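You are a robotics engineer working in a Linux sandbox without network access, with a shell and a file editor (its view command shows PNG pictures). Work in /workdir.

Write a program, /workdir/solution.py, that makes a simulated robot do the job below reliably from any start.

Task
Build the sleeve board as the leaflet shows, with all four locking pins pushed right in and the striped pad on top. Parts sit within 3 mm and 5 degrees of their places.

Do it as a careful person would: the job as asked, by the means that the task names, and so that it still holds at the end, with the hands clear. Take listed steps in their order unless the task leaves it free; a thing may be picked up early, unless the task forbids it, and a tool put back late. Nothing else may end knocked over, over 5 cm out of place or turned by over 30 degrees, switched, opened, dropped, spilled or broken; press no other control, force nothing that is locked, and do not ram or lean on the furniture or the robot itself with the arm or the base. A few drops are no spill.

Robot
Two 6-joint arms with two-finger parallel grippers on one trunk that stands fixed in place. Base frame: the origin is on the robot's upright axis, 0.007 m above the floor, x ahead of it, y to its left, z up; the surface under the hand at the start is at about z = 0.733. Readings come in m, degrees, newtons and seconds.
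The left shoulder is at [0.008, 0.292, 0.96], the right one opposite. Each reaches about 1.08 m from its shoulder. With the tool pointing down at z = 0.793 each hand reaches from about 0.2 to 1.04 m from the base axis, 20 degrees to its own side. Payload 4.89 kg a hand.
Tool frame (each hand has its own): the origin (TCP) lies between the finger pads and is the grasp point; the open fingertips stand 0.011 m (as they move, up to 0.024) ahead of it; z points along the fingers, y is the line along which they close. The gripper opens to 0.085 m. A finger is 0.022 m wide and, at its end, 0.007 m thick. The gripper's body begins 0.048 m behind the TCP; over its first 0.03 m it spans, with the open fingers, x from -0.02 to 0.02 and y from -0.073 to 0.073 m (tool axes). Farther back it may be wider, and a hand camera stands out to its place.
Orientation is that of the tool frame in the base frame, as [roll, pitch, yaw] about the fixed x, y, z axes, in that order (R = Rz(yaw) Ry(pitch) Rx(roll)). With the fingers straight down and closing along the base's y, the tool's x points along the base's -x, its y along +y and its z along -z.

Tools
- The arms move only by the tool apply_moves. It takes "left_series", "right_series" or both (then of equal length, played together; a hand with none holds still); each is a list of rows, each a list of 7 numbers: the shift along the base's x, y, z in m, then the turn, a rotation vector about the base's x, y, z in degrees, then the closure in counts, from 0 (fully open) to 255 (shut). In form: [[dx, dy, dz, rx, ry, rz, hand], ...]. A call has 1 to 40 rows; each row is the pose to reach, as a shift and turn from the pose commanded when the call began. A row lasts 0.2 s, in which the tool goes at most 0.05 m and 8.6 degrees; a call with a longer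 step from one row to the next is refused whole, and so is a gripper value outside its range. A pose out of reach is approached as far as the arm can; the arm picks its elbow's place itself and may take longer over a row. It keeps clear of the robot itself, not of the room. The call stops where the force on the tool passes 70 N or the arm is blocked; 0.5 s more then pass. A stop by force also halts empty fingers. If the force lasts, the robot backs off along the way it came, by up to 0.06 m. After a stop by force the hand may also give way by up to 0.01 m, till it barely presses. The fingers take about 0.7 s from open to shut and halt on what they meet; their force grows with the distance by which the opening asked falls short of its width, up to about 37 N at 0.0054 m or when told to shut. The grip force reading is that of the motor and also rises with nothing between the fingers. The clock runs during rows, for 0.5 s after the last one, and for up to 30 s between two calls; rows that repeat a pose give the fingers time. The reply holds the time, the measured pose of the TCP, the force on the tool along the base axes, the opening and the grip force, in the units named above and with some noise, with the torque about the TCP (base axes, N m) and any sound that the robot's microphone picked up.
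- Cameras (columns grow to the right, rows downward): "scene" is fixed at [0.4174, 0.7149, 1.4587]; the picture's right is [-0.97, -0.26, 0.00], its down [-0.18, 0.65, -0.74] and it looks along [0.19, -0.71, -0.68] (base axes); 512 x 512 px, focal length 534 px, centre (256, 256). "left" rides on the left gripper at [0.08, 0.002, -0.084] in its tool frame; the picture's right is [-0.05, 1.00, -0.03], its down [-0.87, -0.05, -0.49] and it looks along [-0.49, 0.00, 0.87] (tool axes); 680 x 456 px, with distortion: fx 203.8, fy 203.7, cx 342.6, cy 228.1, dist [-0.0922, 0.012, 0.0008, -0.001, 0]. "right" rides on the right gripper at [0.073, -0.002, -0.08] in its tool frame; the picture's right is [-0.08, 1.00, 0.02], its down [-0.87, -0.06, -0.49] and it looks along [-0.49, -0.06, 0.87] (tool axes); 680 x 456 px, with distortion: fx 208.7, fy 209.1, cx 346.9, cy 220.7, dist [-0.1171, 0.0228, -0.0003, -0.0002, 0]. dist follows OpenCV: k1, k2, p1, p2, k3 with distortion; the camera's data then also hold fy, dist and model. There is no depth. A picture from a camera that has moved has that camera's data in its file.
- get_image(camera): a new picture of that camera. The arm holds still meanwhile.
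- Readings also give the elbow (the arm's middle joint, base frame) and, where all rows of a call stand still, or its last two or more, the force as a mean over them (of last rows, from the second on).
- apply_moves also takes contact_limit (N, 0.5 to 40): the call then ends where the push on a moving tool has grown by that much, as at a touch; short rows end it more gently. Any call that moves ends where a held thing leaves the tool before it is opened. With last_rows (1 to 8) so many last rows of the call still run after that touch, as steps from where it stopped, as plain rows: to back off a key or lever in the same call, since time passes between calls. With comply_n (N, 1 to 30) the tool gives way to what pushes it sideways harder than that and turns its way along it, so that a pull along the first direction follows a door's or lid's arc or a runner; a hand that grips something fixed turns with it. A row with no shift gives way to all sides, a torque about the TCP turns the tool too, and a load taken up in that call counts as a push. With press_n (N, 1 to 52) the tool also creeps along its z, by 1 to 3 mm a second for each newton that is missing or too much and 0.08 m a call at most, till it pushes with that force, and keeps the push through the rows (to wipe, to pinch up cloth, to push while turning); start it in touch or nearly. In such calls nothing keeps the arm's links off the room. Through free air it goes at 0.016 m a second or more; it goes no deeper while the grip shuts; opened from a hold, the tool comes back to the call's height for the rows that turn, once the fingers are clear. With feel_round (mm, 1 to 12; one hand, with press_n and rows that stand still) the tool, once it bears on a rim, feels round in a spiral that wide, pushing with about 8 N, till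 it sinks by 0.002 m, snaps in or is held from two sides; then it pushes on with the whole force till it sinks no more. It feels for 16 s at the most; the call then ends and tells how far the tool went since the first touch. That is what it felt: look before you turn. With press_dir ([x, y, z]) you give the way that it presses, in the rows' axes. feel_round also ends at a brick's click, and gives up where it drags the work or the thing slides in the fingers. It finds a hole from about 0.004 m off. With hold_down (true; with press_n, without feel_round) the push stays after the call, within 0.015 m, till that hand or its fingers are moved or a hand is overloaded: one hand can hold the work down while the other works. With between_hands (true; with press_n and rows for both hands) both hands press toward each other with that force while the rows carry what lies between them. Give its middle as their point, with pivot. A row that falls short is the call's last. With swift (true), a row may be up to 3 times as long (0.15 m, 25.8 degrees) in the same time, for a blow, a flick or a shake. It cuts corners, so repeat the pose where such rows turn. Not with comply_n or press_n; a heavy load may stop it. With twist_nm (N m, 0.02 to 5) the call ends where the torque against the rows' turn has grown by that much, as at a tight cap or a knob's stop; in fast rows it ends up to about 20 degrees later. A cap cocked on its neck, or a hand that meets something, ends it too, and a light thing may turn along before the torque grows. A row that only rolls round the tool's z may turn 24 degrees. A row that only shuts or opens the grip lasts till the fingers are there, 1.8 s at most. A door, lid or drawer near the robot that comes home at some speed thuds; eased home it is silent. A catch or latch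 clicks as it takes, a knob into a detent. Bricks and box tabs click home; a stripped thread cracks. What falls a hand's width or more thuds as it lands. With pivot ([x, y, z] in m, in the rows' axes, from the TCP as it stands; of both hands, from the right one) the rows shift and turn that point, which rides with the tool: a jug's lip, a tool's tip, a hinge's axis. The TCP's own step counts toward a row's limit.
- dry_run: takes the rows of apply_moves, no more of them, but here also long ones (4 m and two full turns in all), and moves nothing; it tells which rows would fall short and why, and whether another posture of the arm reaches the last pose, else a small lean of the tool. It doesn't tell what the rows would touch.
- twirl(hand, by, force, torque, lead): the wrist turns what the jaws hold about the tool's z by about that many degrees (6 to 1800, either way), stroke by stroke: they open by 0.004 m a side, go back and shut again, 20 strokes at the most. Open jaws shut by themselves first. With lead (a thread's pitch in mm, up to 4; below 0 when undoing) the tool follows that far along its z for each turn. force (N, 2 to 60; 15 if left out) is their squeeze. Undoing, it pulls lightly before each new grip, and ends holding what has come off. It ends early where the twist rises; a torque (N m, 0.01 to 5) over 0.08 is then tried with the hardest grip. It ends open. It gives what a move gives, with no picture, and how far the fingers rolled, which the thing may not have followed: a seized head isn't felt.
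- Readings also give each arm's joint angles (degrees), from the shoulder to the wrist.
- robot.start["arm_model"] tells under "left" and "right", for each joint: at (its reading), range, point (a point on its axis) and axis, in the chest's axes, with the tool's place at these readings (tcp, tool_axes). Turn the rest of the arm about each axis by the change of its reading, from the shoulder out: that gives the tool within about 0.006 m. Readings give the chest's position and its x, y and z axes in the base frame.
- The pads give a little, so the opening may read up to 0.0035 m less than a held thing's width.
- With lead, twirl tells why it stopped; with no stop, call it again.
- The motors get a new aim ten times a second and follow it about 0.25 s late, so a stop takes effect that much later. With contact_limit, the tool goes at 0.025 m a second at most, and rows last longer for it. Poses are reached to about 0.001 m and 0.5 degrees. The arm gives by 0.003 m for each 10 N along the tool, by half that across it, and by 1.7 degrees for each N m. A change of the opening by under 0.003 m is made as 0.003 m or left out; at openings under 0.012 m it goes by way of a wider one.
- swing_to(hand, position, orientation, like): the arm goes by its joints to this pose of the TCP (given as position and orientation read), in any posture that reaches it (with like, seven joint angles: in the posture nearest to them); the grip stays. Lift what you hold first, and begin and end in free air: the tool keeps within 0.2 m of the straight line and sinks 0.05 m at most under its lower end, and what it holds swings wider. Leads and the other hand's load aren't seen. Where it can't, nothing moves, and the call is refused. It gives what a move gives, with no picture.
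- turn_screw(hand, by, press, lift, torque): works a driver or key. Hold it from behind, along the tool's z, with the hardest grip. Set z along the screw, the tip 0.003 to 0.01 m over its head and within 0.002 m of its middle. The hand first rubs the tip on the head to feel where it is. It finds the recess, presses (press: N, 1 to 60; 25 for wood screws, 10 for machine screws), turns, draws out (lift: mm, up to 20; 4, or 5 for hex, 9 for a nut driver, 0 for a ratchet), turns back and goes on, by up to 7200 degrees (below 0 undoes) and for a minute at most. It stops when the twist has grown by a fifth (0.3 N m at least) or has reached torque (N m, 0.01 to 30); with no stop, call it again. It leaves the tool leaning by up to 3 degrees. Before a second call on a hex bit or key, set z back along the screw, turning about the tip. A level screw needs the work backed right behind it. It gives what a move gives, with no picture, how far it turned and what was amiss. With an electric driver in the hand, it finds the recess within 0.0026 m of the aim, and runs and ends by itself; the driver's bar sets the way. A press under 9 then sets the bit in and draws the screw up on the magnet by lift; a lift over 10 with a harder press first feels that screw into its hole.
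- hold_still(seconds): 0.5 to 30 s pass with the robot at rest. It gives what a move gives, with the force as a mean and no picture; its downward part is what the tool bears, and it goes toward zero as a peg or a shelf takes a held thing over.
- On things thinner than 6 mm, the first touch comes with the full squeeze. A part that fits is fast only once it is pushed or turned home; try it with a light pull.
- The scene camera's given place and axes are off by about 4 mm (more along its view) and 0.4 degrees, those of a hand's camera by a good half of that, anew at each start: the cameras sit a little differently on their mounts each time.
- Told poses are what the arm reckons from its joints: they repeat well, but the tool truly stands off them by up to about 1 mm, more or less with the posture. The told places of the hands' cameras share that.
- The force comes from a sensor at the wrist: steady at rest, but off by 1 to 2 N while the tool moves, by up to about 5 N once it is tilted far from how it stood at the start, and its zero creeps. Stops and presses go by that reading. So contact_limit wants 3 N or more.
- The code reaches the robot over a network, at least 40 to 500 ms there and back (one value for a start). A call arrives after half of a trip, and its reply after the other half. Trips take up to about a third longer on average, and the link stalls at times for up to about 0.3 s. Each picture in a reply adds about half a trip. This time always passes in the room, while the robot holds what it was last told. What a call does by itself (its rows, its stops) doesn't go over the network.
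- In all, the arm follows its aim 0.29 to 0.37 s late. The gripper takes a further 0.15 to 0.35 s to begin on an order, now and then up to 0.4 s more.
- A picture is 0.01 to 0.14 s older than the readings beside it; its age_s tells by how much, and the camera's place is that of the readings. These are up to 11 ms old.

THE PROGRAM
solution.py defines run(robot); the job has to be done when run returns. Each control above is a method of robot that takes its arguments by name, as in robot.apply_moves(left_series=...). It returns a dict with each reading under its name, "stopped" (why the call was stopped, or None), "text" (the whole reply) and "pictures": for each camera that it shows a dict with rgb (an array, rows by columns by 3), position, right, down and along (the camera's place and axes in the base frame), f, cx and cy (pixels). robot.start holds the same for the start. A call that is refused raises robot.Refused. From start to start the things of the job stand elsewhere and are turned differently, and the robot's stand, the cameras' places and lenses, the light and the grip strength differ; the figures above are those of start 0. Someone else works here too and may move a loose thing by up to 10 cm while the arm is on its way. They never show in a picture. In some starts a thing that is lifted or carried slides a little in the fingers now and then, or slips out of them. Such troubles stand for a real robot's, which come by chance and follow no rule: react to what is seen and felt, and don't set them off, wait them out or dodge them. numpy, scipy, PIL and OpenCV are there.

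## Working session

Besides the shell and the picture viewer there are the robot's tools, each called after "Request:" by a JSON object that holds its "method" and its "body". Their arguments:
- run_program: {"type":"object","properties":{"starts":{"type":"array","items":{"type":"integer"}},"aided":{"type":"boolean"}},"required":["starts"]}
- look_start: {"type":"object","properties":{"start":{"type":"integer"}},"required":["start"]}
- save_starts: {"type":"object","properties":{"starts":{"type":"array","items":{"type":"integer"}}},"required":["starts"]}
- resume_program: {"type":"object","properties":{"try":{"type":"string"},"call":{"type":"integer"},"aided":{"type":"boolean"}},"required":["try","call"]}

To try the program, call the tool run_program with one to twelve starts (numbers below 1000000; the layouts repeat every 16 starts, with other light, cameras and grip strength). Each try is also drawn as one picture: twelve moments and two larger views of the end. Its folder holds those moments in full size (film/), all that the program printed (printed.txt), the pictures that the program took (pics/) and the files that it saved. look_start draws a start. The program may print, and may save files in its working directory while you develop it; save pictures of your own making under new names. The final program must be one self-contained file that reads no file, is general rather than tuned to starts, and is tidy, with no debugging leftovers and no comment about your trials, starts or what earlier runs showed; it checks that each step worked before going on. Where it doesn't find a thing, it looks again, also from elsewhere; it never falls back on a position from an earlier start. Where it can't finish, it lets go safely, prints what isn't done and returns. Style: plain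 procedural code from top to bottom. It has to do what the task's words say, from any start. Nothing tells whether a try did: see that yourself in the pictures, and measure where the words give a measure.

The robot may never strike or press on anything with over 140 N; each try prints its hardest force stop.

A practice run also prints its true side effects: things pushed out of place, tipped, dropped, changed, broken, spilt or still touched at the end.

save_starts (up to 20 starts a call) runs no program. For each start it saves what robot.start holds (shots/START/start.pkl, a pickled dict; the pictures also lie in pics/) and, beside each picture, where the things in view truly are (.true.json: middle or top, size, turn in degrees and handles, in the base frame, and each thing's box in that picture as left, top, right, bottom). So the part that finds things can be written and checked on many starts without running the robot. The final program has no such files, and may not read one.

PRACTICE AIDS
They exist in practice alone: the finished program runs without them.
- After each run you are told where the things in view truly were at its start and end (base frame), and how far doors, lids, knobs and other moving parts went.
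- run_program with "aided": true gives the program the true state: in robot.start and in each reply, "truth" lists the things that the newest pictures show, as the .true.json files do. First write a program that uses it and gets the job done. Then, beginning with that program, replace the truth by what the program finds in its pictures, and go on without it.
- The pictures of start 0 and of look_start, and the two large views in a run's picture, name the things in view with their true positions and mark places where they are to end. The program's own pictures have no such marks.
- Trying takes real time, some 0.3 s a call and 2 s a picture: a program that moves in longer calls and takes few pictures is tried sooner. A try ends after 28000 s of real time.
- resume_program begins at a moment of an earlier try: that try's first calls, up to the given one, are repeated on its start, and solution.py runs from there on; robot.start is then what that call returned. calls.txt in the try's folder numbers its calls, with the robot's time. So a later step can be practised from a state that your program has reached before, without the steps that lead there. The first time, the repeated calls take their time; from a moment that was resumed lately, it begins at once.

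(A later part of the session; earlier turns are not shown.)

```bash
cd /workdir && cat src/40_views.py src/50_find.py
```

```text
# ---------------------------------------------------------------- pictures

def camera_pose(job, view):
    """Where the camera truly was: its told place, corrected by the measured error of its mount."""
    error = job["mount"][view["hand"]] + view["error"]
    return view["told"] @ frame(error[:3], Rotation.from_rotvec(error[3:]).as_matrix())


def to_pixels(view, q):
    """Pixels of points in the camera's frame, and whether they lie in the picture."""
    lens = view["lens"]
    depth = np.maximum(q[..., 2], np.hypot(q[..., 0], q[..., 1]) / 3 + 1e-6)
    x, y = q[..., 0] / depth, q[..., 1] / depth
    k1, k2, p1, p2, k3 = lens["dist"]
    r = x * x + y * y
    gain = 1 + r * (k1 + r * (k2 + r * k3))
    u = lens["f"] * (x * gain + 2 * p1 * x * y + p2 * (r + 2 * x * x)) + lens["cx"] - 0.5
    v = lens["fy"] * (y * gain + p1 * (r + 2 * y * y) + 2 * p2 * x * y) + lens["cy"] - 0.5
    rows, columns = lens["rgb"].shape[:2]
    return np.stack([u, v], -1), (r < 4) & (u > 6) & (u < columns - 7) & (v > 6) & (v < rows - 7)


def project(job, view, points):
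    """Pixels of points in the base frame, and whether the picture shows them past the fingers."""
    pixels, inside = to_pixels(view, place(inverse(camera_pose(job, view)), points))
    return pixels, inside & (pixel_values(view["free"], pixels) > 0)


def pixel_values(image, pixels):
    at = np.clip(np.rint(pixels).astype(int), 0, np.array(image.shape[1::-1]) - 1)
    return image[at[..., 1], at[..., 0]]


def outline_mask(view, pieces):
    """The pixels that convex pieces, given in the camera's frame, cover."""
    mask = np.zeros(view["lens"]["rgb"].shape[:2], np.uint8)
    for piece in pieces:
        if len(piece) <= 12:
            piece = ((piece[:, None] + piece[None]) / 2).reshape(-1, 3)
        piece = piece[piece[:, 2] > 0]
        if len(piece) > 2:
            pixels = np.rint(to_pixels(view, piece)[0]).astype(np.int32)
            cv2.fillConvexPoly(mask, cv2.convexHull(pixels), 1)
    return mask


def mask_fingers(job, view):
    T = inverse(camera_pose(job, view)) @ view["tool"]
    fingers = outline_mask(view, [place(T, piece) for piece in hand_pieces(view["width"])])
    margin = 7 if view["hand"] in job["calibrated"] else 21
    view["free"] = 1 - cv2.dilate(fingers, cv2.getStructuringElement(cv2.MORPH_ELLIPSE, (margin,) * 2))
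    return fingers


def colour_classes(job, view, rgb, fingers):
    """Masks of table, wood, pin heads and stripes, with colours taken relative to the table's."""
    logs = np.log(cv2.GaussianBlur(rgb, (0, 0), 0.8) + 2)
    tint = logs[..., [0, 2]] - logs[..., [1]]
    spots = box(np.arange(0.3, 0.9, 0.01), np.arange(-0.55, 0.55, 0.01), (job["table"],))
    pixels, shown = project(job, view, spots)
    samples = pixel_values(tint, pixels[shown])
    red, blue = (samples - np.median(tint[fingers], 0)).T
    samples = samples[(red < 0.05) & (red + blue < -0.08)]
    if len(samples) > 100:
        job["table_tint"][view["hand"]].append(np.median(samples, 0))
    known = job["table_tint"][view["hand"]] or [np.median(tint[fingers], 0) - 0.2]
    red, blue = (tint - np.median(known, 0)).transpose(2, 0, 1)
    table = (red < 0.12) & (red > -0.35) & (abs(blue) < 0.15) & (red + blue < 0.2)
    wood = (red > 0.17) & (red - blue > 0.2) & (red < 0.9)
    stripes = cv2.blur(((red + blue > 0.17) & (red - blue < 0.25)).astype(np.float32), (3, 3)) > 0.5
    return dict(table=table, wood=wood, stripes=stripes, red=(red > 0.75) & (red + blue > 0.45))


def edge_maps(rgb):
    """Edge directions as doubled angles, near 0 on plain areas, at several blurs."""
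    smooth = cv2.GaussianBlur(rgb, (0, 0), 0.7)
    gv, gu = np.gradient(smooth, axis=(0, 1))
    doubled = np.dstack([(gu * gu - gv * gv).sum(2), 2 * (gu * gv).sum(2)])
    power = (gu * gu + gv * gv).sum(2)
    doubled /= (0.5 * power + 0.5 * cv2.dilate(power, np.ones((3, 3))) + 25)[..., None]
    return {blur: blur * cv2.GaussianBlur(doubled, (0, 0), blur) for blur in (0.7, 1.5, 3)}


def make_view(job, hand, picture):
    u, _, vt = np.linalg.svd(np.array([picture["right"], picture["down"], picture["along"]]).T)
    rgb = picture["rgb"].astype(np.float32)
    view = dict(hand=hand, lens=picture, told=frame(picture["position"], u @ vt), error=np.zeros(6),
                tool=tool_pose(job, hand), width=opening(job, hand), light=rgb ** 2, edges=edge_maps(rgb))
    fingers = cv2.erode(mask_fingers(job, view), np.ones((45, 45), np.uint8)) > 0
    view["colours"] = colour_classes(job, view, rgb, fingers)
    view["pad edges"] = edge_maps(np.dstack([40 * view["colours"]["stripes"].astype(np.float32)] * 2))
    return view


def take_view(job, hand):
    return make_view(job, hand, job["robot"].get_image(camera=hand)["pictures"][hand])


# ---------------------------------------------------------------- fitting shapes to edges

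def hidden_by(job, thing, eye, points):
    """Which points the thing hides from the eye."""
    shape, T = SHAPES[thing["kind"]], inverse(thing["T"])
    eye, points = place(T, eye) / job["scale"], place(T, points) / job["scale"]
    hidden = np.zeros(len(points), bool)
    near = np.linalg.norm(np.cross(unit(points - eye), eye), axis=1) < shape["radius"]
    for solid in shape["solids"] if near.any() else ():
        a = solid[:, :3] @ eye + solid[:, 3] + 3e-4
        b = points[near] @ solid[:, :3].T + solid[:, 3] + 3e-4
        t = a / np.where(abs(a - b) < 1e-12, 1e-12, a - b)
        hidden[near] |= np.where(b < a, t, 0).max(1).clip(0) < np.where(b > a, t, 1).min(1).clip(None, 1)
    return hidden


def visible_edges(job, view, name):
    """Samples on those edges of a thing that this view should show, and the edges' directions."""
    thing = job["things"][name]
    shape, T = SHAPES[thing["kind"]], thing["T"]
    eye = camera_pose(job, view)[:3, 3]
    points = place(T, shape["points"] * job["scale"])
    toward = unit(eye - points) @ T[:3, :3]
    low, high = np.sort([(toward * shape[n]).sum(1) for n in ("n1", "n2")], 0)
    shown = np.where(shape["sharp"], (high > 0.2) & ((low < 0) | (low > 0.15)), low * high < 0)
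    index = np.flatnonzero(shown & project(job, view, points)[1])
    for other in job["things"].values():
        index = index[~hidden_by(job, other, eye, points[index])]
    return points[index], shape["along"][index] @ T[:3, :3].T


def edge_normals(job, view, points, along):
    pixels = project(job, view, points)[0]
    tangent = project(job, view, points + 1e-4 * along)[0] - pixels
    return pixels, unit(tangent)[:, ::-1] * (-1, 1)


def edge_offsets(view, pixels, normals, span):
    """How far along its normal each sample lies from the picture's edge, and that edge's contrast."""
    steps = np.arange(-span - 1.5, span + 1.6, 0.5)
    profile = 0
    for aside in (-1, 0, 1):
        at = pixels + aside * normals[:, ::-1] * (-1, 1)
        at = (at[:, None] + normals[:, None] * steps[:, None]).astype(np.float32)
        profile = profile + cv2.remap(view["light"], at, None, cv2.INTER_CUBIC).clip(1) / 3
    slope = np.linalg.norm(profile[:, 3:] - profile[:, :-3], axis=2)
    contrast = np.linalg.norm(np.sqrt(profile[:, 4:-1]) - np.sqrt(profile[:, 1:-4]), axis=2)
    steps = steps[1:-4] + 0.75
    contrast *= (slope[:, 1:-1] >= slope[:, :-2]) & (slope[:, 1:-1] > slope[:, 2:])
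    best = (np.sqrt(contrast) * np.exp(-0.5 * (steps / span) ** 2)).argmax(1)
    rows = np.arange(len(best))
    before, peak, after = (slope[rows, best + k] for k in range(3))
    fraction = (before - after) / np.minimum(before - 2 * peak + after, -1e-6)
    return steps[best] + 0.25 * fraction.clip(-1, 1), contrast[rows, best]


def edge_support(job, views, name):
    """The share of a thing's edges that the views show where they are expected."""
    found = []
    for view in views:
        points, along = visible_edges(job, view, name)
        if len(points):
            offsets, contrast = edge_offsets(view, *edge_normals(job, view, points, along), 3)
            found += list((abs(offsets) < 1.0) & (contrast > 7))
    return sum(found) / max(len(found), 10)


def freedom(names, pivot, shift, degrees):
    """Things that move as one in a fit, by about so much along and about the axes of the pivot."""
    return dict(names=names, pivot=pivot, moved=np.zeros(6),
                spread=np.r_[np.broadcast_to(shift, 3), np.radians(np.broadcast_to(degrees, 3))])


def resting(job, names, sink=0.0008, tilt=0.1):
    pivot = frame(job["things"][names[0]]["T"][:3, 3])
    return freedom(names, pivot, (0.01, 0.01, sink), (tilt, tilt, 8))


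def move_things(job, names, change):
    for name in names:
        job["things"][name]["T"] = change @ job["things"][name]["T"]


def fit(job, views, groups, spans=(6, 4, 3, 2, 2), calibrate=False):
    """Moves the groups of things till their edges lie on those in the views.

    With calibrate, the cameras' mounts, the kit's scale and the table's height are fitted too."""
    first_view, first_mount = 6 * len(groups), 6 * (len(groups) + len(views))
    loose = 1.0 if calibrate else 1e-5
    wobble = np.repeat([3e-4, 5e-4], 3) * (1.0 if len(views) > 1 else 1e-3)
    spread = np.concatenate([group["spread"] for group in groups] + [wobble] * len(views)
                            + [loose * np.repeat([0.004, 0.005], 3)] * 2 + [loose * np.array([0.1, 0.03])])
    for view in views:
        view["error"] = np.zeros(6)
    for span in spans:
        state = np.concatenate([group["moved"] for group in groups] + [view["error"] for view in views]
                               + [job["mount"][hand] * calibrate for hand in HANDS] + [np.zeros(2)])
        H, b = np.diag(spread ** -2.0), -state / spread ** 2
        for (v, view), (g, group) in itertools.product(enumerate(views), enumerate(groups)):
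            for name in group["names"]:
                points, along = visible_edges(job, view, name)
                if len(points) < 3:
                    continue
                pixels, normals = edge_normals(job, view, points, along)
                offsets, contrast = edge_offsets(view, pixels, normals, span)
                nudged = project(job, view, points + 1e-5 * np.eye(3)[:, None])[0]
                gain = ((nudged - pixels) * normals).sum(2).T / 1e-5

                def effect(T):
                    return np.c_[gain @ T[:3, :3], np.cross(points - T[:3, 3], gain) @ T[:3, :3]]

                foot = np.r_[job["things"][name]["T"][:2, 3], job["table"]]
                by_camera = -effect(camera_pose(job, view))
                J = np.c_[effect(group["pivot"]), by_camera, by_camera,
                          (gain * (points - foot)).sum(1), gain[:, 2]]
                starts = 6 * g, first_view + 6 * v, first_mount + 6 * HANDS.index(view["hand"])
                columns = np.r_[np.add.outer(starts, np.arange(6)).ravel(), -2, -1]
                weight = (np.clip(contrast / 12 - 0.35, 0, 1) / ((0.25 * span) ** 2 + 1.5 * offsets ** 2)
                          * np.minimum(np.linalg.norm(gain, axis=1) / 1200, 1))
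                H[np.ix_(columns, columns)] += J.T @ (J * weight[:, None])
                b[columns] += J.T @ (weight * offsets)
        step = spread * np.linalg.solve(H * np.outer(spread, spread), b * spread)
        steps = iter(step[:-2].reshape(-1, 6))
        for group, change in zip(groups, steps):
            pivot = group["pivot"] @ frame(change[:3], Rotation.from_rotvec(change[3:]).as_matrix())
            move_things(job, group["names"], pivot @ inverse(group["pivot"]))
            group.update(pivot=pivot, moved=group["moved"] + change)
        for view, change in zip(views, steps):
            view["error"] = view["error"] + change
        if calibrate:
            for hand, change in zip(HANDS, steps):
                job["mount"][hand] = job["mount"][hand] + change
            for thing in job["things"].values():
                thing["T"] = shifted(thing["T"], Z * (step[-1] + step[-2] * (thing["T"][2, 3] - job["table"])))
            job["scale"] *= 1 + step[-2]
            job["table"] += step[-1]


# ---------------------------------------------------------------- finding things

AREA = np.array([[0.1, -0.85], [1.25, 0.85]])
MAP_CELL = 0.005
COLOUR = dict(pad="stripes", pin="red")
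ON_ITS_SIDE = turn(X, 90)
LIES = dict(base=[np.eye(3)], arm=[np.eye(3)], pad=[np.eye(3)], holder=[np.eye(3)], rest=[np.eye(3)],
            post=[np.eye(3), ON_ITS_SIDE, turn(Y, 90)],
            knee=[turn(Y, 13), turn(Y, -4), ON_ITS_SIDE, turn(Y, -90), turn(Y, 90)],
            pin=[turn(Y, 90), turn(Y, 96)], dowel=[np.eye(3), ON_ITS_SIDE])


def grid(cell, z):
    xs, ys = (np.arange(low, high, cell) for low, high in AREA.T)
    return np.stack(np.meshgrid(xs, ys, [z], indexing="ij"), -1)[:, :, 0]


def silhouette(job, view, thing, pieces=slice(None)):
    T = inverse(camera_pose(job, view)) @ thing["T"]
    return outline_mask(view, [place(T, piece * job["scale"])
                               for piece in SHAPES[thing["kind"]]["pieces"][pieces]]) > 0


def unexplained(job, view):
    """The pixels that show neither the fingers nor a thing that is already found."""
    covered = np.zeros(view["free"].shape, np.uint8)
    for thing in job["things"].values():
        covered |= silhouette(job, view, thing)
    return (view["free"] > 0) & (cv2.dilate(covered, np.ones((3, 3), np.uint8)) == 0)


def votes(job, views, masks, colour, points):
    """The share of the views that show this colour at each point, and how well it is seen."""
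    agreed, seen = np.zeros((2,) + points.shape[:-1], np.float32)
    for view, mask in zip(views, masks):
        distance = np.linalg.norm(points - view["told"][:3, 3], axis=-1)
        near = distance < 0.65
        pixels, shown = project(job, view, points[near])
        weight = shown * pixel_values(mask, pixels) * (0.4 / np.maximum(distance[near], 0.2)) ** 2
        seen[near] += weight
        agreed[near] += weight * pixel_values(view["colours"][colour], pixels)
    return agreed / (seen + 0.1), seen


def distance_to(job, thing, points):
    """A lower bound of each point's distance from the thing; below 0 inside it."""
    local = place(inverse(thing["T"]), points) / job["scale"]
    shape = SHAPES[thing["kind"]]
    distance = np.maximum(shape["corners"].min(0) - local, local - shape["corners"].max(0)).max(-1)
    near = distance < 0.1
    distance[near] = np.min([(local[near] @ solid[:, :3].T + solid[:, 3]).max(-1)
                             for solid in shape["solids"]], 0)
    return distance * job["scale"]


def corners_of(job, thing):
    return place(thing["T"], SHAPES[thing["kind"]]["corners"] * job["scale"])


def guesses(job, views, kind, levels):
    """Rough poses at which blobs of the right colour and cross-section lie on these levels."""
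    shape, colour = SHAPES[kind], COLOUR.get(kind, "wood")
    body = (shape["pieces"][0] if kind == "pin" else shape["corners"]) * job["scale"]
    cell = 0.004 if np.ptp(body, axis=0).max() > 0.05 else 0.002
    masks = [view["free"] > 0 if kind == "pin" else unexplained(job, view) for view in views]
    found = []
    for level, lie in itertools.product(levels, LIES[kind]):
        low, high = (body @ lie.T).min(0), (body @ lie.T).max(0)
        lying = frame(np.r_[-(low + high)[:2] / 2, job["table"] + level - low[2]], lie)
        tall = high[2] - low[2]
        heights = job["table"] + level + tall * np.array([0.35, 0.75] if tall > 0.05 else [0.7])
        half = int(np.linalg.norm((high - low)[:2]) / 2 / cell) + 5
        steps = np.arange(-half, half + 1) * cell
        layers = []
        for z in heights:
            spots = box(steps, steps, (z,)).reshape(len(steps), len(steps), 3)
            gap = distance_to(job, dict(kind=kind, T=lying), spots)
            if cell < 0.004:
                gap = np.linalg.norm(spots[..., :2], axis=2) - (high - low)[:2].mean() / 2
            inner, outer = gap < 0, (gap > cell) & (gap < 3.5 * cell)
            layers.append((votes(job, views, masks, colour, grid(cell, z))[0] ** 2,
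                           (inner / inner.sum() - outer / outer.sum()).astype(np.float32)))
        yaws = np.arange(0, 360, 360 if cell < 0.004 else 3 if half > 30 else 8)
        best, best_yaw = np.zeros((2,) + layers[0][0].shape, np.float32)
        for yaw in yaws:
            spin = cv2.getRotationMatrix2D((half, half), float(yaw), 1)
            score = sum(cv2.filter2D(layer, -1, cv2.warpAffine(pattern, spin, pattern.shape))
                        for layer, pattern in layers) / len(layers)
            best_yaw[score > best] = yaw
            best = np.maximum(best, score)
        best *= on_map(job, "bare" if kind == "dowel" else "top", grid(cell, 0))
        peaks = np.argwhere((best == ndimage.maximum_filter(best, 9)) & (best > 0.15))
        for i, j in sorted(peaks, key=lambda at: -best[tuple(at)])[:6]:
            spot = np.r_[AREA[0] + cell * np.array([i, j]), 0]
            found.append((best[i, j], frame(spot, turn(Z, best_yaw[i, j])), lying))
    found.sort(key=lambda guess: -guess[0])
    return [guess for guess in found[:14] if guess[0] > 0.6 * found[0][0]]


def edge_scores(job, views, kind, poses, blur=0.7):
    """For each pose, roughly how well the shape's edges match those in the views."""
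    shape, poses = SHAPES[kind], np.array(poses)
    some = slice(None, None, 1 + shape["sharp"].sum() // 200)
    local = shape["points"][some] * job["scale"]
    axes = poses[:, :3, :3].transpose(0, 2, 1)
    points, along = local @ axes + poses[:, None, :3, 3], shape["along"][some] @ axes
    total, count = np.zeros((2, len(poses)))
    for view in views:
        eyes = (axes @ (camera_pose(job, view)[:3, 3] - poses[:, :3, 3])[..., None])[..., 0]
        front1, front2 = (eyes @ shape[n][some].T > (local * shape[n][some]).sum(1) for n in ("n1", "n2"))
        facing = np.nonzero((front1 != front2) | (front1 & shape["sharp"][some]))
        pixels, shown = project(job, view, points[facing])
        u, v = unit(project(job, view, points[facing] + 1e-4 * along[facing])[0] - pixels).T
        edges = view["pad edges" if kind == "pad" else "edges"][blur]
        match = (pixel_values(edges, pixels) * np.c_[v * v - u * u, -2 * u * v]).sum(1)
        total += np.bincount(facing[0], match * shown, len(poses))
        count += np.bincount(facing[0], shown, len(poses))
    return total / np.maximum(count, 0.8 * np.median(count) + 1)


def search(job, views, group, tries=120):
    """Brings a group near the best match of its first thing, from farther off than a fit can."""
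    thing, pivot = job["things"][group["names"][0]], group["pivot"]
    chance = np.random.default_rng(0)
    kept = np.zeros((1, 6))
    for width, blur in ((1.0, 3), (0.4, 3), (0.2, 1.5), (0.08, 1.5), (0.04, 0.7)):
        steps = kept[chance.integers(len(kept), size=tries)]
        steps = np.r_[kept, steps + width * group["spread"] * chance.normal(size=steps.shape)]
        changes = np.tile(np.eye(4), (len(steps), 1, 1))
        changes[:, :3, 3], changes[:, :3, :3] = steps[:, :3], Rotation.from_rotvec(steps[:, 3:]).as_matrix()
        changes = pivot @ changes @ inverse(pivot)
        order = np.argsort(-edge_scores(job, views, thing["kind"], changes @ thing["T"], blur))
        kept = steps[order[:tries // 20]]
    move_things(job, group["names"], changes[order[0]])


def likeness(job, views, name):
    """How well edges and colour in the views agree with the thing's pose, from 0 to 1."""
    thing = job["things"][name]
    coloured = []
    for view in views:
        shown = silhouette(job, view, thing, slice(1) if thing["kind"] == "pin" else slice(None))
        coloured += list(view["colours"][COLOUR.get(thing["kind"], "wood")][shown & (view["free"] > 0)])
    return edge_support(job, views, name) * min(1.0, sum(coloured) / (0.8 * len(coloured) + 1))


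def nearest_views(job, views, point, count=4):
    showing = [view for view in views if project(job, view, point)[1]]
    return sorted(showing, key=lambda view: np.linalg.norm(view["told"][:3, 3] - point))[:count]


def overlaps(job, thing):
    core = place(thing["T"], [SHAPES[thing["kind"]]["pieces"][0].mean(0) * job["scale"]])
    return any(distance_to(job, other, core)[0] < 0 for other in job["things"].values() if other is not thing)


def find(job, views, name, levels=(0.0,)):
    """Looks for a thing anywhere in the views; enters it in the job's things if it is there."""
    kind = name.split()[0]
    job["things"].pop(name, None)
    long, small = SHAPES[kind]["radius"] > 0.15, kind in ("pin", "dowel")
    sink, tilt = (0.003, 4) if kind in ("knee", "pin") else (0.001, 0.1)
    best = (0.6, None)
    for score, spot, lying in guesses(job, views, kind, levels):
        close = nearest_views(job, views, (spot @ lying)[:3, 3], 3)
        if best[0] > 1 or not close:
            continue
        yaws = np.arange(0, 360, {"pin": 3, "dowel": 45, "post": 360}.get(kind, 180))
        poses = [spot @ frame(R=turn(Z, yaw)) @ lying for yaw in yaws]
        for T in [poses[edge_scores(job, close, kind, poses, 1.5).argmax()]] if small else poses:
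            thing = job["things"][name] = dict(kind=kind, T=T)
            search(job, close, freedom([name], spot, (0.002, 0.002, 0) if small else (0.015, 0.008, 0),
                                       (0, 0, 2 if long else 10)))
            fit(job, close, [resting(job, [name], sink, tilt)], (4, 3, 2))
            quality = likeness(job, close, name) + 0.5 * (score - 0.4)
            if quality > best[0] and not overlaps(job, thing):
                best = (quality, thing)
            del job["things"][name]
    if best[1]:
        job["things"][name] = best[1]
    return bool(best[1])


def map_table(job, views):
    """Maps the bare table, its outline, and a bound on the height of what else stands there."""
    cells = grid(MAP_CELL, job["table"])
    share, seen = votes(job, views, [unexplained(job, view) for view in views], "table", cells)
    bare = share > 0.3
    for thing in job["things"].values():
        bare |= distance_to(job, thing, cells + 0.012 * Z) < 0.015
    bare = ndimage.binary_opening(ndimage.binary_closing(bare, iterations=2), iterations=2)
    patches, _ = ndimage.label(bare)
    job["bare"] = patches == 1 + np.bincount(patches.ravel(), minlength=2)[1:].argmax()
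    outline = cv2.convexHull(np.argwhere(job["bare"])[:, ::-1].astype(np.int32))
    job["top"] = cv2.fillConvexPoly(np.zeros(bare.shape, np.uint8), outline, 1) > 0
    rows = np.arange(len(bare))[:, None]
    last_bare = np.maximum.accumulate(rows * job["bare"])
    job["clutter"] = np.clip(1.4 * (MAP_CELL * (rows - last_bare) - 0.008), 0, 0.28) * (last_bare > 0)


def on_map(job, layer, points):
    at = (np.asarray(points)[..., :2] - AREA[0]) / MAP_CELL
    return pixel_values(job[layer], at[..., ::-1])


def find_base(job, views):
    """Finds the table's height, the kit's scale and the base board, which the rest builds on."""
    masks = [view["free"] > 0 for view in views]
    heights = job["table"] + np.arange(-0.03, 0.031, 0.003)
    discord = []
    for z in heights:
        share, seen = votes(job, views, masks, "table", grid(0.006, z + BOARD / 2))
        wood = votes(job, views, masks, "wood", grid(0.006, z + BOARD / 2))[0]
        discord.append((share * wood * seen).sum() / seen.sum())
    job["table"] = heights[np.argmin(discord)]
    map_table(job, views)
    tried = []
    for job["scale"] in np.arange(0.88, 1.13, 0.04):
        tried += [(score, job["scale"]) for score, _, _ in guesses(job, views, "base", (0.003,))]
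    job["scale"] = max(tried, default=(0, 1.0))[1]
    for _, spot, lying in guesses(job, views, "base", (0.003,))[:2]:
        before = {key: copy.deepcopy(job[key]) for key in ("scale", "table", "mount")}
        job["things"]["base"] = base = dict(kind="base", T=spot @ lying)
        search(job, views, freedom(["base"], spot, (0.01, 0.005, 0), (0, 0, 2)))
        fit(job, views, [resting(job, ["base"], 1e-5)], (10, 8, 6, 4), calibrate=True)
        poses = [base["T"], base["T"] @ frame(R=turn(Z, 180))]
        base["T"] = poses[edge_scores(job, views, "base", poses).argmax()]
        fit(job, views, [resting(job, ["base"], 1e-5)], (4, 3, 2), calibrate=True)
        if likeness(job, views, "base") > 0.65:
            return True
        job.update(before, things={})
    return False
```

```bash
cd /workdir && cat src/60_moves.py src/70_survey.py src/80_handle.py
```

```text
# ---------------------------------------------------------------- moving

LINK_RADII = np.repeat([0.062, 0.052, 0.056, 0.056, 0.050], 6)


@functools.cache
def hand_points(millimetres):
    """Points all over the hand, its camera and its cable box, at this opening."""
    pieces = hand_pieces(millimetres / 1000) + [box((0.060, 0.112), (-0.022, 0.022), (-0.135, -0.074)),
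                                                box((-0.064, -0.035), (-0.022, 0.022), (-0.135, -0.085))]
    blend = box(*[np.linspace(0, 1, 4)] * 3)
    weights = np.prod(abs(blend[:, None] - box((0, 1), (0, 1), (0, 1))), axis=2)
    return np.vstack([weights @ piece for piece in pieces])


def link_points(links):
    return (links[:, :1] + np.linspace(0, 1, 6)[:, None] * (links[:, 1:] - links[:, :1])).reshape(-1, 3)


def room_around(job, points, ignore, radii=0.0):
    """The least distance of the points from the table's clutter and from the things."""
    clutter = on_map(job, "clutter", points)
    room = np.where(clutter > 0, 0.6 * (points[:, 2] - job["table"] - clutter) - radii, 1).min()
    low, high = points.min(0), points.max(0)
    for name, thing in job["things"].items():
        middle = thing["T"][:3, 3]
        near = np.linalg.norm(middle - middle.clip(low, high)) < SHAPES[thing["kind"]]["radius"] + 0.1
        if near and name not in ignore:
            room = min(room, (distance_to(job, thing, points) - radii).min())
    return room


def room_between_arms(job, hand, T, width, other_T, other_width):
    bodies = []
    for arm, pose, gap in ((hand, T, width), (other_hand(hand), other_T, other_width)):
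        reached = posture(job, arm, pose)
        points = place(pose, hand_points(round(gap * 1000))[::3])
        bodies.append((np.vstack([points, link_points(reached[1])]), np.r_[np.zeros(len(points)), LINK_RADII])
                      if reached else (points, np.zeros(len(points))))
    (a, a_radii), (b, b_radii) = bodies
    return (cdist(a, b) - a_radii[:, None] - b_radii).min()


def room_for_hand(job, hand, T, width, ignore=()):
    """How much room hand and arm have at this pose; -1 if it is out of reach."""
    reached = posture(job, hand, T)
    if not reached:
        return -1
    points, links = place(T, hand_points(round(width * 1000))), link_points(reached[1])
    return min(points[:, 2].min() - job["table"], (links[:, 2] - LINK_RADII).min() - job["table"] - 0.01,
               room_around(job, points, ignore), room_around(job, links, ignore, LINK_RADII + 0.005))


def room_for_thing(job, name, T, ignore=()):
    points = place(T, SHAPES[job["things"][name]["kind"]]["points"][::2] * job["scale"])
    return room_around(job, points, (name, *ignore))


def leg(start, goal, whole_turns=0, pace=1.0):
    """Poses from start to goal, two to a row, with a gentle start and end."""
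    quaternion = Rotation.from_matrix(goal[:3, :3] @ start[:3, :3].T).as_quat(canonical=True)
    yaw = 2 * np.degrees(np.arctan2(quaternion[2], quaternion[3])) + 360 * whole_turns
    tip = rotvec(turn(Z, -yaw) @ goal[:3, :3] @ start[:3, :3].T)
    way = goal[:3, 3] - start[:3, 3]
    rows = max(np.linalg.norm(way) / 0.046, np.hypot(yaw, np.linalg.norm(tip)) / 7.8) / pace
    count = 2 * int(np.ceil(rows + 1))
    speeds = np.minimum(np.minimum(np.arange(count), np.arange(count)[::-1]) + 1, 3)
    return [frame(start[:3, 3] + t * way, turn(Z, t * yaw) @ turn(tip, t) @ start[:3, :3])
            for t in np.cumsum(speeds) / speeds.sum()]


def followable(job, hand, poses):
    postures = [posture(job, hand, T) for T in poses]
    return all(postures) and abs(np.diff([joints for joints, _ in postures], axis=0)).max() < 40


def route(job, hand, start, goal, width, load=None, alone=False):
    """The lowest clear way from start to goal, for the hand and its load (name, pose in the hand)."""
    ignore = load[:1] if load else ()
    other = other_hand(hand)

    def room(T):
        free = room_for_hand(job, hand, T, width, ignore)
        if load:
            held = dict(job["things"][load[0]], T=T @ load[1])
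            free = min(free, room_for_thing(job, load[0], held["T"]),
                       corners_of(job, held)[:, 2].min() - job["table"])
        if not alone:
            free = min(free, room_between_arms(job, hand, T, width, tool_pose(job, other), opening(job, other)))
        return free

    def raised(T, height, drawn_in):
        inward = unit((job["shoulder"][hand] - T[:3, 3]) * (1, 1, 0))
        return shifted(T, Z * max(height - T[2, 3], 0) + drawn_in * inward)

    ends = [(T[:3, 3], room(T) - 0.002) for T in (start, goal)]

    def clear(T):
        return room(T) > min([0.012] + [free + 0.1 * np.linalg.norm(T[:3, 3] - p) for p, free in ends])

    heights = [0, *(max(start[2, 3], goal[2, 3]) + np.array([0, 0.04, 0.09, 0.15, 0.22]))]
    for drawn_in, height, turns in itertools.product((0, 0.05, 0.12, 0.2), heights, (0, 1, -1)):
        up, over = raised(start, height, drawn_in), raised(goal, height, drawn_in)
        poses = []
        for a, b, whole in ((start, up, 0), (up, over, turns), (over, goal, 0)):
            if a is up or not np.allclose(a, b):
                poses += leg(a, b, whole, 0.7 if load else 1.0)
        if followable(job, hand, poses) and all(clear(T) for T in poses[::5] + poses):
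            return poses
    return None


def closure(width):
    return float(np.clip(255 * (1 - width / FULL_OPENING), 0, 255))


def play(job, hand, poses, **options):
    """Sends the poses as rows, and tells why the robot stopped, if it did."""
    for first in range(0, len(poses), 40):
        now = tool_pose(job, hand)
        rows = [[*(T[:3, 3] - now[:3, 3]), *rotvec(T[:3, :3] @ now[:3, :3].T), job["closure"][hand]]
                for T in poses[first:first + 40]]
        job["reading"] = job["robot"].apply_moves(**{hand + "_series": np.array(rows).tolist()}, **options)
        if hand in job["load"]:
            name, in_hand = job["load"][hand]
            job["things"][name]["T"] = tool_pose(job, hand) @ in_hand
        if job["reading"]["stopped"]:
            break
    return job["reading"]["stopped"]


def set_opening(job, hand, width):
    job["closure"][hand] = closure(width)
    play(job, hand, [tool_pose(job, hand)] * 2)


def go_straight(job, hand, goal, pace=0.5, **options):
    return play(job, hand, leg(tool_pose(job, hand), goal, pace=pace)[1::2] + [goal], **options)


def go(job, hand, goal):
    """Moves to the goal by a clear way; False if there is none or the move was stopped."""
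    poses = route(job, hand, tool_pose(job, hand), goal, opening(job, hand), job["load"].get(hand))
    if not poses or play(job, hand, poses[1::2] + [goal]):
        return False
    return apart(tool_pose(job, hand), goal)[0] < 0.005


def park(job, hand):
    home = frame((0.34, side_of(hand) * 0.42, job["table"] + 0.30), pointing())
    return apart(tool_pose(job, hand), home)[0] < 0.03 or go(job, hand, home)


# ---------------------------------------------------------------- looking round

PINS = ("pin 1", "pin 2", "pin 3", "pin 4")
DOWELS = ("dowel 1", "dowel 2")
CAMERA_PLACE, CAMERA_AIM = np.array([0.078, 0, -0.083]), unit([-0.3, 0, 0.954])


def viewpoint(target, distance, yaw, lean):
    """The tool pose whose camera has the target in the clear part of its picture."""
    R = pointing(yaw, lean)
    return frame(target - R @ (CAMERA_PLACE + distance * CAMERA_AIM), R)


def look_from(job, hand, poses, count=99):
    """Views from the first so many of these poses that the hand can get to."""
    views = []
    for T in poses:
        if len(views) < count and room_for_hand(job, hand, T, opening(job, hand)) > 0.02 and go(job, hand, T):
            views.append(take_view(job, hand))
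    return views


def table_front(job):
    return AREA[0, 0] + MAP_CELL * np.argmax(job["bare"].mean(1) > 0.25)


def sweep(job, hand, variant=0):
    """Views of this hand's half of the table from above; each variant looks from other places."""
    park(job, other_hand(hand))
    side, poses = side_of(hand), []
    for ahead, aside, yaw in ((0.12, 0.10, -10), (0.34, 0.13, -35), (0.36, 0.42, 20), (0.14, 0.40, -50)):
        x = table_front(job) + ahead + 0.05 * np.sin(2.0 * variant)
        y = side * (aside + 0.06 * np.sin(4.0 * variant))
        spot = (np.clip(x, 0.33, 0.85), y, job["table"] + 0.30)
        leaning = [frame(spot, pointing(side * yaw + 50 * np.sin(variant), lean)) for lean in (0, 10, 20)]
        poses += [T for T in leaning if posture(job, hand, T)][:1]
    return look_from(job, hand, poses)


def calibration_views(job, hand):
    """Views of the base board's nearer half from well different sides."""
    park(job, other_hand(hand))
    ends = place(job["things"]["base"]["T"], [(-0.09, 0, BASE_TOP), (0.09, 0, BASE_TOP)])
    target = max(ends, key=lambda end: side_of(hand) * end[1])
    views = []
    for yaw, leans in ((0, (35, 25)), (80, (-35, -25, -10)), (20, (-10, 0, 10)), (-80, (35, 25, 10))):
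        poses = [viewpoint(target, distance, side_of(hand) * yaw, lean)
                 for lean in leans for distance in (0.24, 0.30, 0.36)]
        views += look_from(job, hand, [T for T in poses if T[2, 3] > job["table"] + 0.17], 1)
    return views


def levels_for(job, name):
    return (0.009 * job["scale"],) if name in PINS else (0.0,)


def survey(job):
    """Finds the table and all parts, and calibrates the hands' cameras on them."""
    views = [make_view(job, hand, job["reading"]["pictures"][hand]) for hand in HANDS]
    map_table(job, views)
    job["clutter"] *= 0
    for variant in range(3):
        views += sweep(job, "right", variant) + sweep(job, "left", variant)
        if find_base(job, views):
            break
    else:
        return False
    for name in ("holder", "arm", "rest", "post"):
        find(job, views, name)
    views += calibration_views(job, "left") + calibration_views(job, "right")
    for spans in ((10, 8, 6, 4), (3, 2, 2)):
        trusted = [name for name in job["things"] if name == "base" or likeness(job, views, name) > 0.65]
        fit(job, views, [resting(job, [name], 2e-4) for name in trusted], spans, calibrate=True)
        fit(job, views, [resting(job, [name], 2e-4) for name in job["things"]], (4, 3))
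    job["calibrated"] = set(HANDS)
    for view in views:
        mask_fingers(job, view)
    for name in ("holder", "arm", "rest", "pad", "knee", "post", *PINS, *DOWELS):
        if name not in job["things"] or likeness(job, views, name) < 0.7:
            find(job, views, name, levels_for(job, name))
    map_table(job, views)
    return True


# ---------------------------------------------------------------- gripping

def grip_at(point, inward, closing, beyond, width):
    """The tool pose, pointing inward, whose fingertips reach so far beyond a point."""
    z, y = unit(inward), unit(closing)
    return frame(np.asarray(point) + z * (beyond - fingertip(width)), np.c_[np.cross(y, z), y, z])


def grips(job, name):
    """Ways to hold a part for putting it in: (cost, tool pose in the part's frame, width)."""
    kind, s = job["things"][name]["kind"], job["scale"]
    found = []
    for lean, flip in itertools.product(range(-50, 51, 5), (1, -1)):
        inward, corner = turn(Y, lean) @ -Z, 0.011 * abs(np.sin(np.radians(lean)))
        cost = abs(lean)
        if kind in ("post", "knee"):
            width = 0.032 * s
            T = grip_at((0.008 * (kind == "knee"), 0, SHOULDER * s - 0.012), inward, flip * Y, 0.016, width)
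        elif kind in ("arm", "pad"):
            width = 2 * arm_half_width(-0.008) * s
            T = grip_at((-0.008, 0, 0.010 * s), inward, flip * Y, (0.010 * s - 0.003 - corner) / -inward[2], width)
            cost += 8 * (T[0, 0] > 0)
        elif kind == "dowel":
            width = 0.012 * s
            T = grip_at((0, 0, 0.0075 * s), inward, flip * Y, (0.0075 * s - 0.0015 - corner) / -inward[2], width)
        else:
            width, cost = 0.016 * s, abs(lean - 15)
            T = grip_at((0, 0, 0.007), turn(Y, -lean) @ X, flip * Y, 0.006, width)
            if T[2, 0] > 0:
                continue
        found.append((cost, T, width))
    return found


def seat(job, name):
    """A part's place in the base board's frame, and the way along which it goes in."""
    kind, s = name.split()[0], job["scale"]
    if kind == "pin":
        x, upper = SLOTS[PINS.index(name) % 2], name in PINS[2:]
        side = arm_half_width(x) if upper else BASE_HALF_WIDTH
        level = ARM_LEVEL + BOARD / 2 if upper else BASE_TOP - BOARD / 2
        spot, R = (x, -side - PIN_HEAD, level), turn(Z, 90) @ turn(Y, 90)
        return frame(s * np.array(spot), R), Y * s * (PIN_LENGTH - PIN_HEAD)
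    if kind == "dowel":
        spot, depth = (DOWEL_HOLES[DOWELS.index(name)], 0, ARM_LEVEL + BOARD), DOWEL_HALF
    elif kind in ("post", "knee"):
        spot, depth = (SLOTS[kind == "knee"], 0, BASE_TOP + SHOULDER), BOARD
    else:
        spot, depth = (0, 0, ARM_LEVEL + BOARD * (kind == "pad")), DOWEL_HALF if kind == "pad" else BOARD
    return frame(s * np.array(spot)), -Z * s * depth


def goal_of(job, name):
    base = job["things"]["base"]["T"]
    T, way = seat(job, name)
    return base @ T, base[:3, :3] @ way


def spins(name):
    """Turns about a part's own z that leave it the same."""
    step = {"post": 180, "dowel": 30}.get(name.split()[0], 360)
    return [frame(R=turn(Z, angle)) for angle in range(0, 360, step)]


def backed_off(T, distance):
    return T @ frame((0, 0, -distance))


def strain(job, hand, T):
    """How awkward a pose is for the arm, in the units of a grip's cost."""
    joints = posture(job, hand, T)[0]
    return 0.3 * max(35 - joints[2], 0) + 0.02 * abs(joints[5]) + 0.3 * max(abs(joints[5]) - 150, 0)


def open_width(width):
    return min(width + 0.022, FULL_OPENING)


def can_take(job, hand, name, T, width):
    return (room_for_hand(job, hand, T, width, [name]) > 0.001
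            and room_for_hand(job, hand, T, open_width(width), [name]) > 0.001
            and room_for_hand(job, hand, backed_off(T, 0.04), open_width(width)) > 0.004
            and bool(posture(job, hand, shifted(T, 0.035 * Z))))


def plan_mount(job, name):
    """The easiest hand and grip that take the part from where it lies to its place."""
    lying, (goal, way) = job["things"][name]["T"], goal_of(job, name)
    options = []
    for (cost, grip, width), hand in itertools.product(sorted(grips(job, name), key=lambda g: g[0]), HANDS):
        if options and cost > min(option[0] for option in options) + 10:
            break
        takes = [T for T in (lying @ spin @ grip for spin in spins(name)) if can_take(job, hand, name, T, width)]
        for spin in spins(name) if takes else ():
            put = goal @ spin @ grip
            hover = shifted(put, -way - 0.015 * unit(way))
            if all(room_for_hand(job, hand, T, width + 0.008, [name]) > 0.0008 for T in (put, hover)):
                options += [(cost + strain(job, hand, T) + strain(job, hand, hover),
                             dict(hand=hand, grip=inverse(lying) @ T, width=width), hover, inverse(grip))
                            for T in takes]
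    for _, plan, hover, in_hand in sorted(options, key=lambda option: option[0])[:12]:
        lifted = shifted(lying @ plan["grip"], 0.03 * Z)
        if route(job, plan["hand"], lifted, hover, plan["width"], (name, in_hand), alone=True):
            return plan
    return None
```

```bash
cd /workdir && cat dev/exp2.py dev/harness.py dev/load.py dev/replay.py dev/t1.py dev/t2.py; ls runs; ls runs/007_start0
```

```text
np.set_printoptions(precision=2,suppress=True,linewidth=200)
def show(tag,A,B): print(tag,(inverse(A)@B)[:3,3]*1000,rotvec((inverse(A)@B)[:3,:3]))
def measure(job,hand,name,v):
    tool=tool_pose(job,hand); th=job['things'][name]; T0=th['T'].copy(); B0=job['things']['base']['T'].copy()
    fit(job,[v],[freedom([name],tool@frame((0,0,.01)),(.002,.0005,.002),(.5,2,.7)),resting(job,job['built'],.0008,.1)],(6,4,3,2,2))
    job['load'][hand]=(name,inverse(tool)@th['T'])
    show(' in hand',T0,th['T']); show(' base',B0,job['things']['base']['T']); print(' like %.2f %.2f'%(likeness(job,[v],name),likeness(job,[v],'base')))
def mount(job,name):
    th=job['things'][name]
    if th['kind'] in('knee','post') and th['T'][2,2]<0: th['T']=th['T']@frame(R=turn(X,180))
    plan=plan_mount(job,name); print(name,'call',len(REC.log),plan and (plan['hand'],plan['grip'][:3,2]))
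    hand,grip,width=plan['hand'],plan['grip'],plan['width']
    park(job,other_hand(hand)); set_opening(job,hand,FULL_OPENING)
    assert go(job,hand,backed_off(th['T']@grip,.04))
    v=take_view(job,hand); T0=th['T'].copy()
    fit(job,[v],[resting(job,[name],*((.001,2) if th['kind'] in('knee',) else (.0008,.1)))],(10,8,6,4,3,2,2)); show(' refit',T0,th['T']); print(' like',likeness(job,[v],name))
    set_opening(job,hand,open_width(width)); print(' open',open_width(width),opening(job,hand))
    go_straight(job,hand,backed_off(th['T']@grip,.03))
    print(go_straight(job,hand,th['T']@grip,contact_limit=8)); set_opening(job,hand,0); print(' width',width,opening(job,hand),job['reading'][hand+'_grasp_force'],tool_force(job,hand))
    job['load'][hand]=(name,inverse(grip))
    go_straight(job,hand,shifted(tool_pose(job,hand),.03*Z))
    goal,way=goal_of(job,name); u=unit(way)
    for spin in sorted([s for s in spins(name) if room_for_hand(job,hand,goal@s@grip,width,[name])>0],key=lambda s:strain(job,hand,goal@s@grip)):
        if go(job,hand,shifted(goal@spin@grip,-way-.015*u)): break
    else: raise Exception('no way')
    for gap in (.003,.002):
        measure(job,hand,name,take_view(job,hand))
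        goal,way=goal_of(job,name); put=goal@spin@inverse(job['load'][hand][1])
        go_straight(job,hand,shifted(put,-way-gap*u))
    f0=tool_force(job,hand); print(' f0',f0)
    d=np.linalg.norm(way)
    for k in np.r_[np.linspace(-d*.8,-.002,5),0,.002]:
        st=go_straight(job,hand,shifted(put,k*u),contact_limit=15)
        print('  aim %.1f at %.1f'%(k*1000,(tool_pose(job,hand)-put)[:3,3]@u*1000),tool_force(job,hand)-f0,st,job['reading'].get('sound',''))
    measure(job,hand,name,take_view(job,hand)); show(' seated',goal_of(job,name)[0]@spin,th['T'])
    del job['load'][hand]; set_opening(job,hand,width+.012)
    th['T']=goal_of(job,name)[0]; job['built'].append(name)
    go_straight(job,hand,backed_off(tool_pose(job,hand),.05))
def run(robot):
    job=dict(robot=robot,reading=robot.start,mount={h:np.zeros(6) for h in HANDS},calibrated=set(),things={},table=.74,scale=1.,table_tint={h:[] for h in HANDS},load={},closure={h:0 for h in HANDS},built=['base'])
    job['shoulder']={h:np.array(robot.start['arm_model'][h]['point'][0])+robot.start['chest position'] for h in HANDS}
    print(survey(job),job['table'],job['scale'],{h:m*1000 for h,m in job['mount'].items()},list(job['things']))
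    for name in ('post','knee',*PINS[:2],'arm',*PINS[2:],*DOWELS,'pad'): mount(job,name)
    for h in HANDS: park(job,h)


# ---- dev harness (not part of the final program)
import pickle as _pickle, traceback as _tb, time as _time
class _Rec:
    def __init__(s, robot):
        s._r = robot; s.start = robot.start; s.Refused = robot.Refused; s.log = [('start', {}, s._strip(robot.start))]; s.truth = robot.start.get('truth')
    def _strip(s, r):
        r = dict(r); r['pictures'] = {k: {a: b for a, b in v.items() if a != 'rgb'} for k, v in r.get('pictures', {}).items()}; return r
    def __getattr__(s, name):
        def call(**kw):
            try:
                r = getattr(s._r, name)(**kw)
            except s._r.Refused as e:
                s.log.append((name, kw, {'refused': str(e)})); print('REFUSED', name, e); raise
            s.log.append((name, kw, s._strip(r))); s.truth = r.get('truth', s.truth)
            return r
        return call
_run = run
def run(robot):
    global REC
    REC = rec = _Rec(robot); t0 = _time.time(); c0 = _time.process_time()
    try:
        _run(rec)
    finally:
        _pickle.dump(rec.log, open('rec.pkl', 'wb'))
        print('real %.0f s, cpu %.0f s' % (_time.time() - t0, _time.process_time() - c0))
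import pickle, glob, cv2, numpy as np, os
def load(d):
    log=pickle.load(open(d+'/rec.pkl','rb'))
    files={c:sorted(glob.glob(f'{d}/pics/*_{c}.png'),key=lambda f:int(os.path.basename(f).split('_')[0])) for c in('left','right','scene')}
    for name,kw,r in log:
        for c,p in r.get('pictures',{}).items():
            p['file']=files[c].pop(0); p['rgb']=cv2.imread(p['file'])[...,::-1].copy()
    return log
def source():
    return ''.join(open(f).read() for f in sorted(glob.glob('/workdir/src/*.py')))
"""usage: replay(dir, stop_call) -> (namespace, job); runs the run's own solution.py against its recorded replies"""
import sys; sys.path.insert(0,'/workdir/dev')
from load import *; from mont import mont
import io, contextlib
class Stop(BaseException): pass
class Refused(Exception): pass
class Fake:
    Refused=Refused
    def __init__(s,log,stop): s.log=log; s.start=log[0][2]; s.i=0; s.stop=stop
    def __getattr__(s,name):
        def call(**kw):
            s.i+=1
            if s.i>=min(len(s.log),s.stop): raise Stop()
            n,k,r=s.log[s.i]
            if n!=name: print('DIVERGED at',s.i,file=sys.stderr); raise Stop()
            if 'refused' in r: raise Refused(r['refused'])
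            return r
        return call
def calls(d,a=0,b=9999):
    L=pickle.load(open(d+'/rec.pkl','rb'))
    for i,(n,k,r) in enumerate(L):
        if a<=i<=b:
            hs=[h for h in('left','right') if h+'_series' in k]
            print(i,n[:5],k.get('camera',''),r.get('clock',''),*[f"{h[0]} n{len(k[h+'_series'])} {r.get(h+'_position')} F{r.get(h+'_force')} w{r.get(h+'_width')}" for h in hs],{a:b for a,b in k.items() if 'series' not in a and a!='camera'} or '',(r.get('stopped') or '')[11:70],r.get('refused',''),[l for l in r.get('text','').split('\n') if 'sound' in l or 'heard' in l] or '')
def pics(d,idx,crop=(130,370,180,500),k=1.5,cols=3):
    L=load(d); ims=[]
    for i in idx:
        for c,p in L[i][2]['pictures'].items():
            im=p['rgb'][::-1,::-1,::-1][crop[0]:crop[1],crop[2]:crop[3]] if c!='scene' else p['rgb'][...,::-1]
            im=cv2.resize(im,None,fx=k,fy=k,interpolation=cv2.INTER_CUBIC); cv2.putText(im,f'{i} {c}',(5,15),0,0.5,(0,255,255),1); ims.append(im)
    mont(ims,min(cols,len(ims)),'/workdir/v/a.png')
if __name__=='__main__':
    d=sorted(glob.glob('/workdir/runs/'+sys.argv[2]))[-1]
    if sys.argv[1]=='calls': calls(d,*map(int,sys.argv[3:]))
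    else: pics(d,[int(a) for a in sys.argv[3:]])
import sys; sys.path.insert(0,'/workdir/dev')
from load import *; from mont import mont
exec(source())
np.set_printoptions(precision=2,suppress=True,linewidth=200)
KIND={'base board':'base','arm board':'arm','striped pad':'pad','straight post':'post','knee post':'knee','locking pin':'pin','dowel':'dowel','post holder':'holder','pin rest':'rest'}
def truth_things(tr,s):
    out={}
    for t in tr:
        k=KIND.get(t['name'])
        if not k: continue
        T=frame(t['centre'],turn(Z,t['yaw']))
        if k in('base','arm','pad','holder','rest'): T[2,3]-=t['size'][2]/2
        if k=='knee': T=T@frame(R=turn(X,90) if t['tilt']>60 else turn(Y,t['tilt']))@frame([-.036*s,0,0])
        if k=='pin': T=T@frame(R=turn(X,-90))@frame([0,0,-.04*s])
        n=k if k not in('pin','dowel') else k+str(sum(a.startswith(k) for a in out))
        out[n]=dict(kind=k,T=T)
    return out
def setup(d):
    L=load(d); job=dict(mount={h:np.zeros(6) for h in HANDS},calibrated=set(),things={},table=.74,scale=1.,table_tint={h:[] for h in HANDS}); views=[]; tr={}
    job['shoulder']={h:np.array(L[0][2]['arm_model'][h]['point'][0])+L[0][2]['chest position'] for h in HANDS}
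    for n,k,r in L:
        if 'left_position' in r: job['reading']=r
        for t in r.get('truth',[]):
            if not any(a==t['name'] and np.linalg.norm(np.array(b)-t['centre'])<.01 for a,b in tr): tr[(t['name'],tuple(t['centre']))]=t
        for c,p in r.get('pictures',{}).items():
            if c!='scene': views.append(make_view(job,c,p))
    return job,views,list(tr.values())
def overlay(job,v,names=None,k=2):
    im=cv2.resize(v['lens']['rgb'][...,::-1],None,fx=k,fy=k,interpolation=cv2.INTER_CUBIC)
    cs,_=cv2.findContours(cv2.resize(v['free'],None,fx=k,fy=k),cv2.RETR_LIST,cv2.CHAIN_APPROX_NONE); cv2.drawContours(im,cs,-1,(255,128,0),1)
    for n in names or job['things']:
        p,a=visible_edges(job,v,n)
        if len(p):
            px,nr=edge_normals(job,v,p,a); o,c=edge_offsets(v,px,nr,3)
            for q,b,cc in zip(px,o,c): im[int((q[1]+.5)*k),int((q[0]+.5)*k)]=(0,255,0) if abs(b)<1 and cc>7 else (255,0,255)
    return im[::-1,::-1].copy()
if __name__=='__main__':
  for s in (0,2,3,4,5,7,8,9):
    job,views,tr=setup(f'runs/006_start{s}')
    b=[t for t in tr if t['name']=='base board'][0]; job['scale']=s0=b['size'][0]/.38; job['table']=z0=b['foot_top_z'][0]
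    job['things']=truth_things(tr,s0)
    fit(job,views,[resting(job,[n],1e-5,.01) for n in job['things']],(6,4,3,2,2),True)
    print(s,'ds',round(job['scale']/s0-1,4),'dz',round((job['table']-z0)*1000,1),job['mount']['left'][:3]*1000,job['mount']['right'][:3]*1000,*[f'{n}:{edge_support(job,views,n):.2f}' for n in job['things'] if n[-1] not in '123'])
    for h in HANDS:
        out=[]
        for n in ('base','arm','post','dowel0','pin0','holder','rest','pad','table'):
            vals=[]
            for v in views:
                if v['hand']!=h: continue
                th=job['things'].get('base' if n=='table' else n)
                if th is None: continue
                T=inverse(camera_pose(job,v))@th['T']; m=outline_mask(v,[place(T,p*s0) for p in SHAPES[th['kind']]['pieces'][:1]])
                m=cv2.dilate(m,np.ones((21,21)))-m if n=='table' else cv2.erode(m,np.ones((3,3)))
                m=(m>0)&(v['free']>0); g=(v['redness']<-.15)&(v['blueness']<0)&(v['free']>0)
                vals.append(np.c_[v['redness'][m],v['blueness'][m],v['brightness'][m]-np.median(v['brightness'][g])])
            if vals: out.append(n[:4]+'%d,%d,%d'%tuple(np.nan_to_num(np.median(np.vstack(vals),0))*100))
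        print('   ',*out)
  job['calibrated']=set(HANDS)
  for v in views: mask_fingers(job,v)
  mont([overlay(job,views[i])[:600] for i in (5,10)],1,'v/a.png')
from t1 import *
import time
for s in sys.argv[1:]:
    job,views,tr=setup(f'runs/006_start{s}'); t0=time.time()
    b=[t for t in tr if t['name']=='base board'][0]; s0=b['size'][0]/.38; z0=b['foot_top_z'][0]; TT=truth_things(tr,s0)
    ok=find_base(job,views); out=[f'{s} {ok} ds {job["scale"]/s0-1:.4f} dz {job["table"]-z0:.4f} {time.time()-t0:.0f}s']
    for n in ['arm','pad','holder','rest','knee','post','pin 1','pin 2','pin 3','pin 4','dowel 1','dowel 2']+['dowel 3','pin 5','post 2','knee 2','arm 2']:
        t0=time.time(); ok=find(job,views,n,(0.009,) if n[:3]=='pin' else (0.,))
        if n=='rest': fit(job,views,[resting(job,[k],1e-5) for k in job['things']],(4,3,2),True)
        if ok:
            th=job['things'][n]; mid=lambda t:corners_of(job,t).mean(0)
            e,t=min([(np.linalg.norm(mid(t)-mid(th)),t) for t in TT.values() if t['kind']==th['kind']],key=lambda x:x[0]); ax=2 if n[:3]=='pin' or n[:3]=='dow' else 0
            out.append(f"{n}:{likeness(job,nearest_views(job,views,th['T'][:3,3]),n):.2f}/{e*1000:.0f}/{angle_between(t['T'][:3,ax],th['T'][:3,ax]):.0f}/{time.time()-t0:.0f}s")
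        else: out.append(n+':-')
    print(*out)
002_start1
003_start1
004_start14
006_start0
006_start2
006_start3
006_start4
006_start5
006_start7
006_start8
006_start9
007_start0
calls.txt
film
film.png
pics
printed.txt
rec.pkl
solution.py
```

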